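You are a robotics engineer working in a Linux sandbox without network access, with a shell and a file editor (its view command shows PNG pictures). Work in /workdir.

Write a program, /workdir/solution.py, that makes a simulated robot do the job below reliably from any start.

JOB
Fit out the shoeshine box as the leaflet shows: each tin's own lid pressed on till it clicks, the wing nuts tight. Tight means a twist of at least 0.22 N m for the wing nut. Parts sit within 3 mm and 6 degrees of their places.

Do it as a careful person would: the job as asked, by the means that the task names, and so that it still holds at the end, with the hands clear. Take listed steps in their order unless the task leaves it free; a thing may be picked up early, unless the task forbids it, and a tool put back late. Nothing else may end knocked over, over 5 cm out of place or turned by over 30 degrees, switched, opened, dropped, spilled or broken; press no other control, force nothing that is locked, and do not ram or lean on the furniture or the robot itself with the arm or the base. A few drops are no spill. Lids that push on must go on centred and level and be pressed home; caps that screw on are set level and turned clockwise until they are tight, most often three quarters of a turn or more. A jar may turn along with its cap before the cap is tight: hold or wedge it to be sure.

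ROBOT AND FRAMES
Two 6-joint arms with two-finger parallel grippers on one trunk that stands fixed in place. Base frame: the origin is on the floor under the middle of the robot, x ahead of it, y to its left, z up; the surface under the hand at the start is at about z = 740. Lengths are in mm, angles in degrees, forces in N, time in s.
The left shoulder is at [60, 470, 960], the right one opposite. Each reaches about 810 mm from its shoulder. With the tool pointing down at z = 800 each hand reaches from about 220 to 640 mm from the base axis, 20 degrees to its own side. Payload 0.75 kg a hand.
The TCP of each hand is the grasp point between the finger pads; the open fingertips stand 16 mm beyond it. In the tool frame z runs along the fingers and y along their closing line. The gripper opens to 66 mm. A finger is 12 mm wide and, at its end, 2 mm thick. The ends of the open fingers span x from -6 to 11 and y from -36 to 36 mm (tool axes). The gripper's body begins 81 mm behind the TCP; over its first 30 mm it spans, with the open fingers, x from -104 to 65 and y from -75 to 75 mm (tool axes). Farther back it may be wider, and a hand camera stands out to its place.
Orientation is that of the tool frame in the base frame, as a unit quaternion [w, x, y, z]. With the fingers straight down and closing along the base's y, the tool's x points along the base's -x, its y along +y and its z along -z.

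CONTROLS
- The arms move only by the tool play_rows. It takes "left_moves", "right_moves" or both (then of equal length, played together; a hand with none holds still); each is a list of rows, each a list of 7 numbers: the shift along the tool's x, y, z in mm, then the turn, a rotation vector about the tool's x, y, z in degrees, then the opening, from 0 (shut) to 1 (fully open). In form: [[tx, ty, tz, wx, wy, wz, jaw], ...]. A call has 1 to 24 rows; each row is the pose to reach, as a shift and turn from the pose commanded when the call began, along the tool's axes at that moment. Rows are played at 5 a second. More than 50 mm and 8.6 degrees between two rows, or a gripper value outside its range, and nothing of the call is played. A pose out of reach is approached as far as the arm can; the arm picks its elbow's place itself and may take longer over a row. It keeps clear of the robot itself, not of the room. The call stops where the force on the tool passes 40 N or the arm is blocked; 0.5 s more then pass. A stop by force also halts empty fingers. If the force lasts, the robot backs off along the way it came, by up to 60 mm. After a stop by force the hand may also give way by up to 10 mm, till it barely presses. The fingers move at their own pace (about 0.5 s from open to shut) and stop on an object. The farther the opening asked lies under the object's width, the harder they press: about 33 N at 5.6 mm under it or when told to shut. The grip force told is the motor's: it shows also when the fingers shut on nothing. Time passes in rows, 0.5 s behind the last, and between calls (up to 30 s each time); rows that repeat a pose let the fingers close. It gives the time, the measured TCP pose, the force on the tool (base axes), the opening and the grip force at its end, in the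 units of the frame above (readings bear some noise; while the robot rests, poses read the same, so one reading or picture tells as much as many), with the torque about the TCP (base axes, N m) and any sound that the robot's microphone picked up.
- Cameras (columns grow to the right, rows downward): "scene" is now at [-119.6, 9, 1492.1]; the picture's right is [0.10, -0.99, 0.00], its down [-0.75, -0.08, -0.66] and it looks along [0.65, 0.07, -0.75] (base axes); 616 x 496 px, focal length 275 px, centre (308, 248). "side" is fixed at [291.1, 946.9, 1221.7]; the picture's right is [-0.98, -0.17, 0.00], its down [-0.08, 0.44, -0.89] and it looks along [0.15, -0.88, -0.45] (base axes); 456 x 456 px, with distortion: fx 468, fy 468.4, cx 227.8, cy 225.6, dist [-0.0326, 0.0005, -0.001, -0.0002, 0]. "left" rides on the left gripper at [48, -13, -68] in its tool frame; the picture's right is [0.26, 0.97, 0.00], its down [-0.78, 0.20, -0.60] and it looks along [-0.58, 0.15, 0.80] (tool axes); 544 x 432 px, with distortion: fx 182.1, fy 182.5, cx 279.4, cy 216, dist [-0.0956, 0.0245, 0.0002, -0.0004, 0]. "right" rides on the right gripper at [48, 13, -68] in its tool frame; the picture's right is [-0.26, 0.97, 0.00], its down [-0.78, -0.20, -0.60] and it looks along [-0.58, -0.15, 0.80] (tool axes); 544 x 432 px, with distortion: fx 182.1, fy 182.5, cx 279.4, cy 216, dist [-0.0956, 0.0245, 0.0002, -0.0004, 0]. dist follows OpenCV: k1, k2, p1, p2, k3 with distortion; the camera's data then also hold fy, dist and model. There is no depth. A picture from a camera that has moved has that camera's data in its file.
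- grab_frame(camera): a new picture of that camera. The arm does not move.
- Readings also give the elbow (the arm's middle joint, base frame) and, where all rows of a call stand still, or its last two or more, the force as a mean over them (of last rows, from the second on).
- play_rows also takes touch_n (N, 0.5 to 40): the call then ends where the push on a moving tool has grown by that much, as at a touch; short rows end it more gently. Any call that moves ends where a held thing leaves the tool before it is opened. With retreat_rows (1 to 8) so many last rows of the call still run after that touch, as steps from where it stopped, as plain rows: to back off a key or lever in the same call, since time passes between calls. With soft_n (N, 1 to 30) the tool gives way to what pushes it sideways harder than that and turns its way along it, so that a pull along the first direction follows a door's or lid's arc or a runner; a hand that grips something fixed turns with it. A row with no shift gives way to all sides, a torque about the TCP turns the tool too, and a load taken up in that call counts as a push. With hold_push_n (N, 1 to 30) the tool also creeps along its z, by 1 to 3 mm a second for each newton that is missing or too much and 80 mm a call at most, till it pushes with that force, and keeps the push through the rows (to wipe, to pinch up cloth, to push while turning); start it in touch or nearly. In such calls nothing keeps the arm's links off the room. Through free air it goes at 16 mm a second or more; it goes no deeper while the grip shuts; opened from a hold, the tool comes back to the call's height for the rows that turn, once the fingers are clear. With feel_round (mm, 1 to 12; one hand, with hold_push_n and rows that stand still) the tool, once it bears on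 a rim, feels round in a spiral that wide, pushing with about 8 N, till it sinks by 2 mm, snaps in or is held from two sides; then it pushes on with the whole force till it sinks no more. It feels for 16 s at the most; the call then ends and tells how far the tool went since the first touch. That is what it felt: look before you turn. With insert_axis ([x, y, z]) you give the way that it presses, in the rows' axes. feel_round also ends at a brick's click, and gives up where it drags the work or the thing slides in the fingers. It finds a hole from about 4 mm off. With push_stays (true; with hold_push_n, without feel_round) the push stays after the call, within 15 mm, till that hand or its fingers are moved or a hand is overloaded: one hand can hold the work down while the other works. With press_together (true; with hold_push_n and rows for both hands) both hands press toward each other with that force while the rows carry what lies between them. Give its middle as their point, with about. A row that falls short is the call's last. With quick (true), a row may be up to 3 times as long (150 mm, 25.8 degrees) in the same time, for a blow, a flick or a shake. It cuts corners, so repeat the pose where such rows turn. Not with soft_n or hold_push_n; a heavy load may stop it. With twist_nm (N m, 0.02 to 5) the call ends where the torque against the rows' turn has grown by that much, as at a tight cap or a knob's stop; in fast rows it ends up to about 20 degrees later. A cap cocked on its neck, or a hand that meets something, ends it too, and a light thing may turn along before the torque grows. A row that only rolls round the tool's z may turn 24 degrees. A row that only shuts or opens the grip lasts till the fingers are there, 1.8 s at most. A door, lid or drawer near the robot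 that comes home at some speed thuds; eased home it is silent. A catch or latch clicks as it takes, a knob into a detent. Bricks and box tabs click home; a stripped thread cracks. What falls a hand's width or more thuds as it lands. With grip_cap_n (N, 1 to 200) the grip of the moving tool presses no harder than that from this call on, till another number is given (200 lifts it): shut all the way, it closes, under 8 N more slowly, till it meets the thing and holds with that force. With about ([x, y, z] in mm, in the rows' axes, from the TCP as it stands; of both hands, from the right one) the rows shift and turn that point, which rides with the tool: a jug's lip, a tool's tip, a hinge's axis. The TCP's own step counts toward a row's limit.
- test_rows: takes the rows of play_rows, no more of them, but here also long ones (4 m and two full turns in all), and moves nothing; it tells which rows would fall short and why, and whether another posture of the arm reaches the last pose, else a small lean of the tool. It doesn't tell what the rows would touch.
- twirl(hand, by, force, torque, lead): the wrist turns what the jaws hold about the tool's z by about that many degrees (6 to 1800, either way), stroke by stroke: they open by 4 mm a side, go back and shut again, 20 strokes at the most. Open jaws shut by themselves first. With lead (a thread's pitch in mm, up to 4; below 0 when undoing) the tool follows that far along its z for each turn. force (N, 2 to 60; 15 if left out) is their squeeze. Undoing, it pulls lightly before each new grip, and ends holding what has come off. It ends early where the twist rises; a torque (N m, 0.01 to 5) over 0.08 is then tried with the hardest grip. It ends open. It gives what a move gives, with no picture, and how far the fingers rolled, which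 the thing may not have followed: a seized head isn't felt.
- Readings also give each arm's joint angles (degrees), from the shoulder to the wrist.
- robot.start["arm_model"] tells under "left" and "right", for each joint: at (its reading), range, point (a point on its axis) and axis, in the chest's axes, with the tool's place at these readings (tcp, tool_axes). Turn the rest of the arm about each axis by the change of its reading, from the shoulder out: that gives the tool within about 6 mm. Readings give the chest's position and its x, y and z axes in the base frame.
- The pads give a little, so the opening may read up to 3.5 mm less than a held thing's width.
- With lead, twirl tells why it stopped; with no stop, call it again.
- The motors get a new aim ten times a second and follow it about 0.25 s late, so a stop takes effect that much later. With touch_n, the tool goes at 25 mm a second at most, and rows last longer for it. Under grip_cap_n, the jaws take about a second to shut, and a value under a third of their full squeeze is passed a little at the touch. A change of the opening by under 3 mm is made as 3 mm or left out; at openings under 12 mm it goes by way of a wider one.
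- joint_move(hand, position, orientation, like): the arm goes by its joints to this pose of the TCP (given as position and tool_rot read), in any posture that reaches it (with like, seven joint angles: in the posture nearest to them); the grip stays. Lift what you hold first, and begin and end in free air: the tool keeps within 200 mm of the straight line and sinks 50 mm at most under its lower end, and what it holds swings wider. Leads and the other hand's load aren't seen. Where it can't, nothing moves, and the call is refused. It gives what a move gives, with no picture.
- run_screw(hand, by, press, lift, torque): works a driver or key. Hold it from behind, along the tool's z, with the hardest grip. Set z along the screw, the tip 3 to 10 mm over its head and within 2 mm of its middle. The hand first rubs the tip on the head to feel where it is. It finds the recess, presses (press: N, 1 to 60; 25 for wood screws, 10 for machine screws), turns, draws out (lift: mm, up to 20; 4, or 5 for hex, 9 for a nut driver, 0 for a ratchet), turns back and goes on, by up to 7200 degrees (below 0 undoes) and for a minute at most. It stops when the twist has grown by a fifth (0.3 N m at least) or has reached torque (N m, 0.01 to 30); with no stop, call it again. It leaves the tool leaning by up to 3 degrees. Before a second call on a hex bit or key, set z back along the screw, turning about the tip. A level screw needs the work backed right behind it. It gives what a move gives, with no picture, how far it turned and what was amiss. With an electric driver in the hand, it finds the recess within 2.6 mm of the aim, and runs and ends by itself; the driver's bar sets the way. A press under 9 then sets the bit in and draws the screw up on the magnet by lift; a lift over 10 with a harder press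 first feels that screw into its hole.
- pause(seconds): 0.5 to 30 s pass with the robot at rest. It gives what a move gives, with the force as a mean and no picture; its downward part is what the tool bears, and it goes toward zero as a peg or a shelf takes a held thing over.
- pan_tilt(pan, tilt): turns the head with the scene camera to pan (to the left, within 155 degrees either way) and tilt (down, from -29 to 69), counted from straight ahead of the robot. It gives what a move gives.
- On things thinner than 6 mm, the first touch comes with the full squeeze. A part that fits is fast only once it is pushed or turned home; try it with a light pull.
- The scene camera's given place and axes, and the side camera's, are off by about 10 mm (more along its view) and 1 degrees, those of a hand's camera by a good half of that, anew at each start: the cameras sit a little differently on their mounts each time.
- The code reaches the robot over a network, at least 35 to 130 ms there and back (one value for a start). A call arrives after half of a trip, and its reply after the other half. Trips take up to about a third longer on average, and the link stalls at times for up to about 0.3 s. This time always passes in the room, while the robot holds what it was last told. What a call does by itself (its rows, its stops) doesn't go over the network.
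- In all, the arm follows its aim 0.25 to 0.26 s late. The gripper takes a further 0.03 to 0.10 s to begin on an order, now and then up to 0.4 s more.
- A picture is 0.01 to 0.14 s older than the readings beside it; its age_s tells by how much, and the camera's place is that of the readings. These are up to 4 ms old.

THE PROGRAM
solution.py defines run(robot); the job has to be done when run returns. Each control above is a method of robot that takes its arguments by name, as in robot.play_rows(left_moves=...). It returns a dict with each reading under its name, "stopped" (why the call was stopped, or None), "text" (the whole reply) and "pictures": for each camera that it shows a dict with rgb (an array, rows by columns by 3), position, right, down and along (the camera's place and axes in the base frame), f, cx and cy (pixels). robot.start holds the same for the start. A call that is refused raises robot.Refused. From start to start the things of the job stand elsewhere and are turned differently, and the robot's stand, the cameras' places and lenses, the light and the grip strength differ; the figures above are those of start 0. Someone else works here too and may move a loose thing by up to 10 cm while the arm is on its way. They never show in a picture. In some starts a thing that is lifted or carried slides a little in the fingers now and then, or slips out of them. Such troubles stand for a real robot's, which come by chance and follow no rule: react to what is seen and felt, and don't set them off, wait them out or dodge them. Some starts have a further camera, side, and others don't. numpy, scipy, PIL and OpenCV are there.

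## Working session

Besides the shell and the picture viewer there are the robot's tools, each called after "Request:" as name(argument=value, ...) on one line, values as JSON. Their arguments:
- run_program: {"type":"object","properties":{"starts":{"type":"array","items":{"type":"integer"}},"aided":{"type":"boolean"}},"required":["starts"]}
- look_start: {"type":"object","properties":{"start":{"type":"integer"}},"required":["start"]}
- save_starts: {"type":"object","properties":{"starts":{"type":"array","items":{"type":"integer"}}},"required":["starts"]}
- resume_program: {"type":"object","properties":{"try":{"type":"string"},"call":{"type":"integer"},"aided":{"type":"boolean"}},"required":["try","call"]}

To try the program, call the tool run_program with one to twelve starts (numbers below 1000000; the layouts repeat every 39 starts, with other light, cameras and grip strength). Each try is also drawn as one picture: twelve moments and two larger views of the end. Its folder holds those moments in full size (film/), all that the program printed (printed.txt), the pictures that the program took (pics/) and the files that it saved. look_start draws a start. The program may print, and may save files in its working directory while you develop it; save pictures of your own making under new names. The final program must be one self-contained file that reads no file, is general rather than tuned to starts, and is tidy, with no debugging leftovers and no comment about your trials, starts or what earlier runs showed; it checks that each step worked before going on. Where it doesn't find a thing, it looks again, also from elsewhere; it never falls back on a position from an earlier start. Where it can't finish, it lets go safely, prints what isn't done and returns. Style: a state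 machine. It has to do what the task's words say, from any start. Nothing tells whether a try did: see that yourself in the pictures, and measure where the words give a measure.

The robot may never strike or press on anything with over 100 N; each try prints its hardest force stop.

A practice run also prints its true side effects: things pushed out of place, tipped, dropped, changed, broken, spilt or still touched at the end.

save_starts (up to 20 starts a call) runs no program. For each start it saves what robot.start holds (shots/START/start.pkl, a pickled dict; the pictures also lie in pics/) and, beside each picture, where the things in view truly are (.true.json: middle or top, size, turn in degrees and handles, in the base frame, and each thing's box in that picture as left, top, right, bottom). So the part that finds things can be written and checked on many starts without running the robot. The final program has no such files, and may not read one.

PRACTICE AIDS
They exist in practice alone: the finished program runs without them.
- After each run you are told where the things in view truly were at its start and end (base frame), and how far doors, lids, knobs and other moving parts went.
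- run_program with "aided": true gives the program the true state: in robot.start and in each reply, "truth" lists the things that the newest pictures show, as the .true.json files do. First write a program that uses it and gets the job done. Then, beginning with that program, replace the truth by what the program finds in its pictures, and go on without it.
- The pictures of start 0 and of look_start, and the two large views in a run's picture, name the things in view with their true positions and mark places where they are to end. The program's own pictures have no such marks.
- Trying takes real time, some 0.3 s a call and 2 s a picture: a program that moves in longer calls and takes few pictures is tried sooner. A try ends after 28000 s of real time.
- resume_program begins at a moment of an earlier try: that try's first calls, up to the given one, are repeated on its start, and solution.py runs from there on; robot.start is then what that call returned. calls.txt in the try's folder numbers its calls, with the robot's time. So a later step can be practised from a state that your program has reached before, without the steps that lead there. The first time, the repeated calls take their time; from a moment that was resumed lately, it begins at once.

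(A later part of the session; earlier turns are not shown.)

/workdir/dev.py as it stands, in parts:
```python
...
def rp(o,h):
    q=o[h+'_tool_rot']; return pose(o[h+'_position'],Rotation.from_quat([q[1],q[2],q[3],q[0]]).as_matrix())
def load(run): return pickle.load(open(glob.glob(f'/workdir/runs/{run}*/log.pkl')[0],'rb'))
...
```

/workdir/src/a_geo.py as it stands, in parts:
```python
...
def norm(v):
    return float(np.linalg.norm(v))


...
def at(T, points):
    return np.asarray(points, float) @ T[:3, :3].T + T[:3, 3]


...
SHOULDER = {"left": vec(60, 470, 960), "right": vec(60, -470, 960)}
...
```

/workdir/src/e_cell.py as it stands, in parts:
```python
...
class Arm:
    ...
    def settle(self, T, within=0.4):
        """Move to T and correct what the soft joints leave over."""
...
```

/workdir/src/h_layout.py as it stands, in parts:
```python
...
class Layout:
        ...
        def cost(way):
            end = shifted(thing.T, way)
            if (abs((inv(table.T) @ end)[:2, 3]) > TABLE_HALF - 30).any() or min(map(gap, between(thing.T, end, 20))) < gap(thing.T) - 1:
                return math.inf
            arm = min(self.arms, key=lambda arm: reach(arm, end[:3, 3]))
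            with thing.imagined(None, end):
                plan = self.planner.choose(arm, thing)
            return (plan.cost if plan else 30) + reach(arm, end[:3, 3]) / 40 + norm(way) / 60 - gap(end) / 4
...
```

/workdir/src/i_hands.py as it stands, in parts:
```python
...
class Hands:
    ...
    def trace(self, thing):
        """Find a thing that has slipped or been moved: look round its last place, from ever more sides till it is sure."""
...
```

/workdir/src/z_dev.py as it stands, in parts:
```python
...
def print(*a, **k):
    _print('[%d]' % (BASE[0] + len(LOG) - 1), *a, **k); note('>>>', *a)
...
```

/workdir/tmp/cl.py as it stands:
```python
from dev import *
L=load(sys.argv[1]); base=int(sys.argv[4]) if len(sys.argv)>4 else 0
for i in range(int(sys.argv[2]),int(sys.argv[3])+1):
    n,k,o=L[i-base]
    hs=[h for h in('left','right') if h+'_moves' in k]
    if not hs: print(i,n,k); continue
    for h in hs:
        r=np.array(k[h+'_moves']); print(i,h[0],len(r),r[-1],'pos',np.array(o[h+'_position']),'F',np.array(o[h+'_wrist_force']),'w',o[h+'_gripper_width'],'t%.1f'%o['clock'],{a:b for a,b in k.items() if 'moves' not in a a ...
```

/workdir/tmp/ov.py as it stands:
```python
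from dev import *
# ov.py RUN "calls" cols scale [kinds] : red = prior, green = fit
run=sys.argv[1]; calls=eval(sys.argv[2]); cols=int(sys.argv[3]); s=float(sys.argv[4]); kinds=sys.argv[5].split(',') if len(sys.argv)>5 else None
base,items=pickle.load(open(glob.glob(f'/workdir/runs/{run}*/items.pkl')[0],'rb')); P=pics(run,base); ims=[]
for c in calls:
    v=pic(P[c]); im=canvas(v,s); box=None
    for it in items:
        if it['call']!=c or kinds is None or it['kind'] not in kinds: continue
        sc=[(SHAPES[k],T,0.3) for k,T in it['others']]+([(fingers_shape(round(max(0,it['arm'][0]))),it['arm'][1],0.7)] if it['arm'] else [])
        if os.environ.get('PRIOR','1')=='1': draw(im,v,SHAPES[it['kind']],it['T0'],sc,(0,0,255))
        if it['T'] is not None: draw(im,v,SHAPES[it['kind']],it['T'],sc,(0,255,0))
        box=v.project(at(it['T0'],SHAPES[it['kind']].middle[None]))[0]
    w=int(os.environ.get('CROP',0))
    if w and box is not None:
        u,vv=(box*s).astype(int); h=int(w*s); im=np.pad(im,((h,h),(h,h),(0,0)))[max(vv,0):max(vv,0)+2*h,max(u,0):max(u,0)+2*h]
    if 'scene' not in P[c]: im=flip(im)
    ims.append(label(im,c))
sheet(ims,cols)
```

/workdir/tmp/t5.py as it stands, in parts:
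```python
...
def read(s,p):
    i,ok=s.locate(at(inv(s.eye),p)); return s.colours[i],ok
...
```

```bash
cd /workdir && ./py tmp/cl.py 045_start194 352 362 | cut -c1-200;  ./py tmp/cl.py 045_start194 371 376 | cut -c1-200; ./py tmp/cl.py 045_start194 398 402 | cut -c1-200; grep "^\[3[45][0-9]\]\|^\[36[01]\]" runs/045_start194/trace.txt | cut -c1-200; echo; ./py tmp/cl.py 045_start190 1008 1016 | cut -c1-200;  grep "==\|locate" runs/045_start190/trace.txt | cut -c1-200 | tail -n 95 | head -36
```

```text
352 grab_frame {'camera': 'left'}
353 l 1 [ 0.4   0.64  1.42 -0.15 -0.18 -0.01  0.  ] pos [420.5 -72.2 788.3] F [ 1.  -2.2  1.4] w 52.6 t591.6   
354 l 1 [-17.05  -6.8  -21.97   1.29  -1.94  -0.26   0.  ] pos [421.1 -71.4 790.3] F [ 4.6 -7.2 -5.6] w 52.6 t592.4   
355 l 1 [-0.43 -1.8  -0.22  0.46 -0.13 -0.18  0.  ] pos [421.5 -72.7 793.8] F [ 0.   0.1 -3.6] w 52.6 t593.2   
356 l 1 [14.5   5.27 18.22 -1.13  1.62  0.47  0.  ] pos [420.9 -74.8 793.2] F [-6.3 10.6  1.9] w 52.6 t594.0   
357 l 1 [ 4.67  3.62  2.65 -0.77  0.7   0.01  0.  ] pos [419.4 -72.2 788. ] F [ 3.5 -4.4  2.5] w 52.6 t594.8   
358 l 3 [-19.82  -5.3  -20.67   1.61  -2.41  -0.47   0.  ] pos [422.5 -75.  795.4] F [ 3.5 -6.7 -3.8] w 52.6 t595.9   
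359 l 1 [ 0.1   0.19 -0.08 -0.1   0.1  -0.03  0.  ] pos [423.1 -76.3 796.2] F [  8.1 -15.6  -4.5] w 52.6 t596.7   
360 l 1 [-0.79 -0.51 -0.19  0.08 -0.11 -0.03  1.  ] pos [423.2 -75.  796.2] F [ 1.9 -3.4 -2.5] w 65.6 t597.5   
361 l 6 [-22.42  -3.93 -43.66   0.28  -0.07   0.02   1.  ] pos [423.2 -73.5 840.3] F [ 0.9 -2.4 -5.6] w 65.6 t599.2   
362 grab_frame {'camera': 'left'}
371 r 6 [-3.95 -1.38 35.03 -0.08  0.04 -0.2   0.  ] pos [421.  -73.9 787.5] F [-1.2 -1.   3.9] w 0.0 t624.0   
372 r 1 [-1.79  1.41  0.94 -0.53 -0.24 -0.14  0.  ] pos [420.9 -73.8 787.4] F [2.  1.9 6.2] w 0.0 t624.8   
373 r 1 [-1.21 -0.13  0.25  0.01 -0.31  0.17  0.  ] pos [420.6 -74.3 787.4] F [-3.8 -5.7  4.5] w 0.0 t625.5   
374 r 3 [ 0.3  -1.42  3.96  0.45  0.19  0.02  0.  ] pos [421.1 -73.2 787.2] F [-7.  -7.  11.1] w 0.0 t626.7   
375 r 9 [11.61 -2.67  0.17 -0.47 -0.3   0.07  0.  ] pos [427.4 -67.9 786.2] F [-7.1 -9.3  8.7] w 0.0 t629.1   
376 r 6 [  3.58  -7.78 -67.95   2.29   1.27  -0.42   0.  ] pos [428.2 -67.3 828.7] F [ 3.5  3.7 -4.8] w 0.0 t631.0   
398 r 5 [-3.01  2.57 36.84 -0.53 -0.14  0.22  0.  ] pos [421.  -76.2 790. ] F [0.4 0.3 3.3] w 0.0 t680.4   
399 r 1 [-0.49 -1.3   2.17  0.34 -0.12 -0.29  0.  ] pos [421.5 -74.9 787.7] F [0.5 0.5 3.6] w 0.0 t681.2   
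400 r 3 [ 1.06 -3.41  1.35  0.22  0.51  0.03  0.  ] pos [423.2 -73.1 787.1] F [-8.1 -8.1  5.6] w 0.0 t682.4   
401 r 8 [ 7.23  3.15  4.2  -0.32 -0.87 -0.16  0.  ] pos [426.2 -71.3 786.7] F [-7.5 -7.4  8.1] w 0.0 t684.5   
402 r 6 [  3.53  -7.43 -68.18   1.77   1.2   -0.38   0.  ] pos [426.1 -71.5 830.3] F [ 0.3  1.1 -4.9] w 0.0 t686.3   
[341]   look l tin 0.78/100 d (0.0 -0.2 0.0 0.0 -0.0 0.0)  w66.0
[345]   look l tin 0.79/94 d (0.5 0.2 0.7 0.0 -0.0 0.0)  w52.6
[348]   look l box 0.74/233 tin 0.77/94 d (-0.1 -0.0 0.1 0.1 -0.0 0.0) seat (0.5 1.7 45.0) tilt 0.3 w52.6
[350]   look l box 0.72/187 tin 0.75/94 d (0.1 0.0 -0.0 0.1 -0.2 0.0) seat (-0.5 2.5 17.5) tilt 0.5 w52.6
[352]   look l box 0.72/173 tin 0.75/88 d (-0.1 -0.0 0.1 0.0 0.1 -0.0) seat (0.6 0.1 12.4) tilt 0.2 w52.6

1008 r 5 [ 5.28  1.26 37.8   0.13 -0.43  0.5   0.  ] pos [ 634.1 -389.1  785.1] F [0.8 1.1 5.4] w 0.0 t1591.1   
1009 r 2 [ 3.19  0.75  2.94  0.04  0.55 -0.59  0.  ] pos [ 634.3 -389.   784.7] F [6.7 0.5 8.8] w 0.0 t1592.1   
1010 r 2 [ 2.35  1.21  1.38 -0.24  0.59 -0.11  0.  ] pos [ 634.2 -389.   784.7] F [12.9  2.2  9.8] w 0.0 t1593.1   
1011 r 2 [ 1.7   0.43  1.36 -0.02  0.42 -0.23  0.  ] pos [ 632.7 -388.7  784.8] F [ 5.1 -0.4 10.1] w 0.0 t1594.1   
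1012 r 2 [-0.19 -0.34  1.41  0.23 -0.17 -0.21  0.  ] pos [ 632.7 -388.6  784.8] F [ 2.6  0.6 11.2] w 0.0 t1595.1   
1013 r 2 [ 2.19 -2.28  1.32 -0.22  0.55  0.72  0.  ] pos [ 632.6 -388.6  784.7] F [ 9.2  1.5 10.9] w 0.0 t1596.1   
1014 r 4 [ 0.06  0.1   5.01 -0.03 -0.22  0.06  0.  ] pos [ 633.1 -388.6  784.4] F [ 2.9 -0.5 15.1] w 0.0 t1597.5   
1015 r 23 [-28.28 -21.59   1.59   0.21   0.1   -0.2    0.  ] pos [ 654.8 -392.7  775.3] F [-10.9   0.7   8. ] w 0.0 t1602.7   
1016 r 6 [ -8.6   11.7  -64.75  -0.15  -1.7   -0.71   0.  ] pos [ 649.1 -395.6  806.9] F [ 3.2 -0.1 -4.8] w 0.0 t1604.5   
== [655-655] t1032 cpu0 CHECK -> LOOK_OVER 
== [655-658] t1040 cpu0 LOOK_OVER -> PLAN 
== [658-658] t1040 cpu0 PLAN -> APPROACH footrest bar at (286.9 36.5 740.0) -> box left cost 1.0 lean 15 drop 0
== [658-661] t1047 cpu0 APPROACH -> PICK 
== [661-668] t1054 cpu0 PICK -> INSERT 
== [668-685] t1072 cpu1 INSERT -> VERIFY 
== [685-686] t1072 cpu0 VERIFY -> CHECK (0.4 0.3 0.1) true in box (0.0 0.0 122.0) tilt 0
== [686-686] t1072 cpu0 CHECK -> LOOK_OVER 
== [686-688] t1078 cpu0 LOOK_OVER -> PLAN 
== [688-688] t1078 cpu1 PLAN -> APPROACH wing nut at (340.9 -291.0 740.0) -> (260.0 -15.0 740.0) right cost 0.1 lean 5 drop 0
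== [688-690] t1084 cpu0 APPROACH -> PICK 
== [690-696] t1090 cpu0 PICK -> SET_DOWN 
== [696-706] t1104 cpu0 SET_DOWN -> LOOK_OVER (260.1 -13.6 740.0) 
== [706-709] t1111 cpu0 LOOK_OVER -> PLAN 
== [709-709] t1111 cpu0 PLAN -> APPROACH wing nut at (260.1 -13.6 740.0) -> box left cost 1.2 lean 0 drop 0
== [709-712] t1118 cpu0 APPROACH -> PICK 
== [712-720] t1126 cpu0 PICK -> INSERT 
== [720-742] t1157 cpu1 INSERT -> VERIFY 
== [742-742] t1157 cpu0 VERIFY -> SCREW (0.1 6.0 0.1) 
== [742-841] t1314 cpu4 SCREW -> LOOK_OVER (426.9 168.8 878.2) 
== [841-843] t1320 cpu0 LOOK_OVER -> PLAN 
== [843-843] t1320 cpu0 PLAN -> APPROACH wing nut at (282.2 -308.3 740.0) -> box right cost 3.8 lean 0 drop 0
== [843-846] t1326 cpu1 APPROACH -> PLAN 
== [846-846] t1326 cpu0 PLAN -> APPROACH wing nut at (323.2 -275.7 740.0) -> box right cost 3.0 lean 0 drop 0
== [846-848] t1327 cpu0 APPROACH -> PICK 
== [848-857] t1336 cpu0 PICK -> INSERT 
== [857-876] t1369 cpu2 INSERT -> VERIFY 
== [876-876] t1369 cpu0 VERIFY -> SCREW (0.0 6.0 0.1) 
== [876-985] t1530 cpu2 SCREW -> LOOK_OVER (468.0 -123.0 878.1) 
== [985-987] t1535 cpu0 LOOK_OVER -> PLAN 
== [987-987] t1535 cpu6 PLAN -> SLIDE 
== [987-998] t1561 cpu1 SLIDE -> LOOK_OVER 
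== [998-1000] t1565 cpu0 LOOK_OVER -> PLAN missing ['foot pad']
== [1000-1000] t1565 cpu0 PLAN -> TRACE 
[1003]   locate foot pad 2 merit 1.23 (630.0 -390.7 749.9) tilt 24 yaw 4 (3, 3, 2, 4, 2, 2) cpu 4 true [([634.0, -388.0, 752.0], 25)]
== [1000-1003] t1570 cpu4 TRACE -> LOOK_OVER 
```

```bash
cd /workdir && ./py tmp/ov.py 045_start194 "[354,357,362,365,368]" 3 0.85 tin
```

```text
Traceback (most recent call last):
  File "/workdir/tmp/ov.py", line 6, in <module>
    v=pic(P[c]); im=canvas(v,s); box=None
          ~^^^
KeyError: 354
```

```bash
cd /workdir
grep -n "def settle" -A10 src/e_cell.py
```

```text
266:    def settle(self, T, within=0.4):
267-        """Move to T and correct what the soft joints leave over."""
268-        for _ in range(5):
269-            off = self.T[:3, 3] - T[:3, 3]
270-            if norm(off[:2]) < within and abs(off[2]) < 1 + within and norm(rotvec(inv(T) @ self.T)) < 0.7 * within:
271-                return
272-            self.go(T, 4)
273-            if self.T[2, 3] - T[2, 3] > 5 and self.force[2] > 15:
274-                raise Trouble(f"the {self.hand} hand bears on something")
275-
276-    def roll(self, angle, pace, axis=EZ, **options):
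```

```bash
cd /workdir && cat > tmp/lag.py <<'E'
from dev import *
R=[]
for d in sorted(glob.glob('/workdir/runs/04[45]*')):
    L=load(os.path.basename(d))
    for i in range(2,len(L)-1):
        n,k,o=L[i]; n2,k2,o2=L[i+1]
        if n!='play_rows' or len(k)!=1 or o['stopped']: continue
        h=list(k)[0][:-6]; r=np.array(k[h+'_moves']); last=r[-1]-(r[-2] if len(r)>1 else 0)
        T=rp(o,h); reach=norm((T[:3,3]-SHOULDER[h])[:2])
        if n2=='grab_frame' and k2['camera']==h:
            p=o2['pictures'][h]; cam=at(T,(48,13*(1 if h=='right' else -1),-68)); d=np.array(p['position'])-cam
            R.append((norm(last[:3]),reach,norm(d),len(r),d[2],norm(rp(L[i-1][2],h)[:3,3]-T[:3,3]) if h+'_position' in L[i-1][2] else -1))
R=np.array(R)
for a,b in ((0,1),(1,3),(3,7),(7,12),(12,20),(20,50)):
    for c,e in ((0,550),(550,900)):
        m=(R[:,0]>=a)&(R[:,0]<b)&(R[:,1]>=c)&(R[:,1]<e)
        if m.any(): print('last step',a,b,'reach',c,m.sum(),np.percentile(R[m,2],(10,50,90,99)).round(2))
E
./py tmp/lag.py; cat > tmp/set.py <<'E'
from dev import *
# sequences of single/short rows before a release of tin/lid
import re
for d in sorted(glob.glob('/workdir/runs/04[45]*')):
    run=os.path.basename(d); L=load(run); s=open(d+'/trace.txt').read()
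    for m in re.finditer(r'APPROACH (\w+ (?:tin|lid)) at .*box (\w+) cost.*\n(?:.*\n)*?== \[(\d+)-(\d+)\] .* INSERT -> (\w+)',s):
        if m[5]!='VERIFY': continue
        h=m[2]; b=int(m[4]); a=max(i for i in range(int(m[3]),b) if L[i][0]=='grab_frame')
        P=np.array([L[i][2][h+'_position'] for i in range(a-1,b-1) if h+'_position' in L[i][2]])
        print(run[-3:],m[1],'reach %.0f'%norm((P[-1]-SHOULDER[h])[:2]),'n',len(P)-3,' '.join('(%.1f %.1f %.1f)'%tuple(p-P[-1]) for p in P[:-1]))
E
./py tmp/set.py | awk '$5>600' | cut -c1-230 | head -40
```

```text
last step 0 1 reach 0 172 [0.53 0.95 1.31 1.56]
last step 0 1 reach 550 47 [0.43 0.76 1.13 1.49]
last step 1 3 reach 0 37 [0.56 1.   1.36 1.51]
last step 1 3 reach 550 139 [0.47 0.84 1.23 1.87]
last step 3 7 reach 0 347 [0.37 0.84 1.39 1.77]
last step 3 7 reach 550 238 [0.51 0.9  1.33 1.6 ]
last step 7 12 reach 0 348 [0.43 0.86 1.41 1.74]
last step 7 12 reach 550 163 [0.56 0.97 1.37 1.98]
last step 12 20 reach 0 99 [0.4  0.82 1.36 1.67]
last step 12 20 reach 550 95 [0.52 0.83 1.28 1.66]
last step 20 50 reach 0 338 [0.45 0.95 1.42 1.88]
last step 20 50 reach 550 175 [0.56 1.04 1.48 1.71]
183 brown tin reach 603 n 5 (-1.8 -1.4 4.9) (-0.5 -2.1 4.3) (-1.6 -1.2 1.7) (-1.5 -0.8 4.7) (-0.4 -3.0 4.9) (0.2 -1.1 3.7) (0.1 0.0 0.3)
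183 brown lid reach 602 n 2 (-1.3 -0.3 4.4) (0.0 1.0 2.0) (0.0 0.3 3.4) (0.1 -0.1 1.1)
184 neutral tin reach 613 n 2 (1.9 -0.1 1.9) (1.9 -0.1 1.2) (0.4 -0.2 0.3) (0.0 0.0 -0.2)
184 neutral lid reach 615 n 2 (-0.1 -0.1 3.8) (-0.8 0.7 2.0) (-0.4 1.2 2.5) (-0.2 0.5 -0.2)
186 brown tin reach 633 n -1 (0.1 0.0 0.0)
186 brown lid reach 628 n 2 (0.8 0.7 2.1) (0.4 1.3 2.4) (0.4 0.9 2.5) (-0.1 0.1 0.1)
187 neutral tin reach 624 n 5 (0.8 0.8 -4.8) (0.2 1.3 -2.4) (-0.9 0.9 -2.3) (0.0 -0.9 0.6) (-0.5 -0.4 -0.2) (0.3 0.0 -0.2) (0.0 0.1 0.0)
188 neutral tin reach 633 n 5 (2.1 1.6 0.7) (1.2 1.0 -0.2) (1.0 0.8 -0.2) (-0.3 0.1 -1.3) (-0.5 0.1 -1.0) (-0.1 0.1 -0.5) (-0.1 0.1 -0.3)
188 neutral lid reach 636 n 5 (2.2 -0.6 4.8) (0.7 0.7 0.1) (0.8 1.0 0.6) (0.9 1.2 1.3) (0.4 0.9 1.4) (0.0 1.0 1.2) (0.0 0.1 0.0)
189 neutral tin reach 635 n 5 (0.3 0.9 1.9) (0.6 0.6 -0.2) (0.0 1.4 -2.4) (0.2 0.1 1.6) (0.1 0.2 1.5) (-0.4 1.0 0.1) (0.0 0.7 0.6)
189 neutral lid reach 634 n 0 (-0.7 -0.6 2.0) (-0.1 0.1 0.0)
190 neutral tin reach 648 n 5 (1.4 3.3 -1.2) (-0.8 0.8 -0.4) (0.2 0.1 -1.1) (0.2 0.2 1.5) (0.7 -1.0 0.1) (0.0 0.5 -0.6) (-0.1 0.4 -0.4)
190 neutral lid reach 647 n 5 (-1.2 -0.4 4.3) (-1.5 0.0 2.2) (-1.4 0.0 2.2) (-1.3 0.0 2.1) (-0.5 0.7 1.0) (-0.4 1.2 1.0) (-0.1 0.0 1.2)
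192 neutral tin reach 663 n 5 (0.0 -0.4 -0.8) (0.5 -0.9 0.5) (-0.9 0.6 -1.2) (-0.9 -0.9 0.3) (-0.9 -0.7 0.5) (0.6 -1.5 1.8) (0.1 0.0 -0.2)
192 neutral lid reach 663 n 5 (-0.9 0.0 1.5) (0.2 -1.6 2.1) (0.7 -0.7 -1.2) (0.6 0.5 -0.1) (0.9 -1.1 5.1) (0.6 -1.6 4.0) (0.0 0.0 0.0)
190 neutral tin reach 655 n 5 (1.9 -0.5 3.6) (0.1 0.3 -0.7) (0.0 1.0 -1.8) (0.1 1.0 -2.5) (1.8 0.9 -1.6) (1.3 0.7 -0.8) (0.0 0.2 -0.4)
190 neutral lid reach 654 n 6 (0.2 2.4 -3.1) (-0.8 2.3 -3.4) (-1.2 2.1 -3.1) (-0.7 1.8 -1.9) (0.1 1.8 0.2) (0.0 0.5 0.2) (0.0 0.0 0.1) (0.0 0.0 0.0)
194 neutral tin reach 656 n 5 (-2.3 3.1 -2.7) (-2.6 4.1 -7.9) (-2.0 4.9 -5.9) (-1.6 3.6 -2.4) (-2.2 1.5 -3.0) (-3.7 4.1 -8.2) (-0.6 1.3 -0.8)
```

```bash
cd /workdir && wc -l src/*.py && ls runs | tail -20
```

```text
   165 src/a_geo.py
   313 src/b_vision.py
    93 src/c_filter.py
   255 src/d_shapes.py
   226 src/d_skins.py
   410 src/e_cell.py
   311 src/f_plan.py
   251 src/g_find.py
   264 src/h_layout.py
   499 src/i_hands.py
   371 src/j_job.py
    78 src/z_dev.py
  3236 total
040_start135
041_start135
042_start135
043_start144
043_start145
043_start146
044_start183
044_start184
044_start185
044_start186
044_start187
044_start188
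044_start189
044_start190
044_start191
044_start192
044_start193
044_start194
045_start190
045_start194
```

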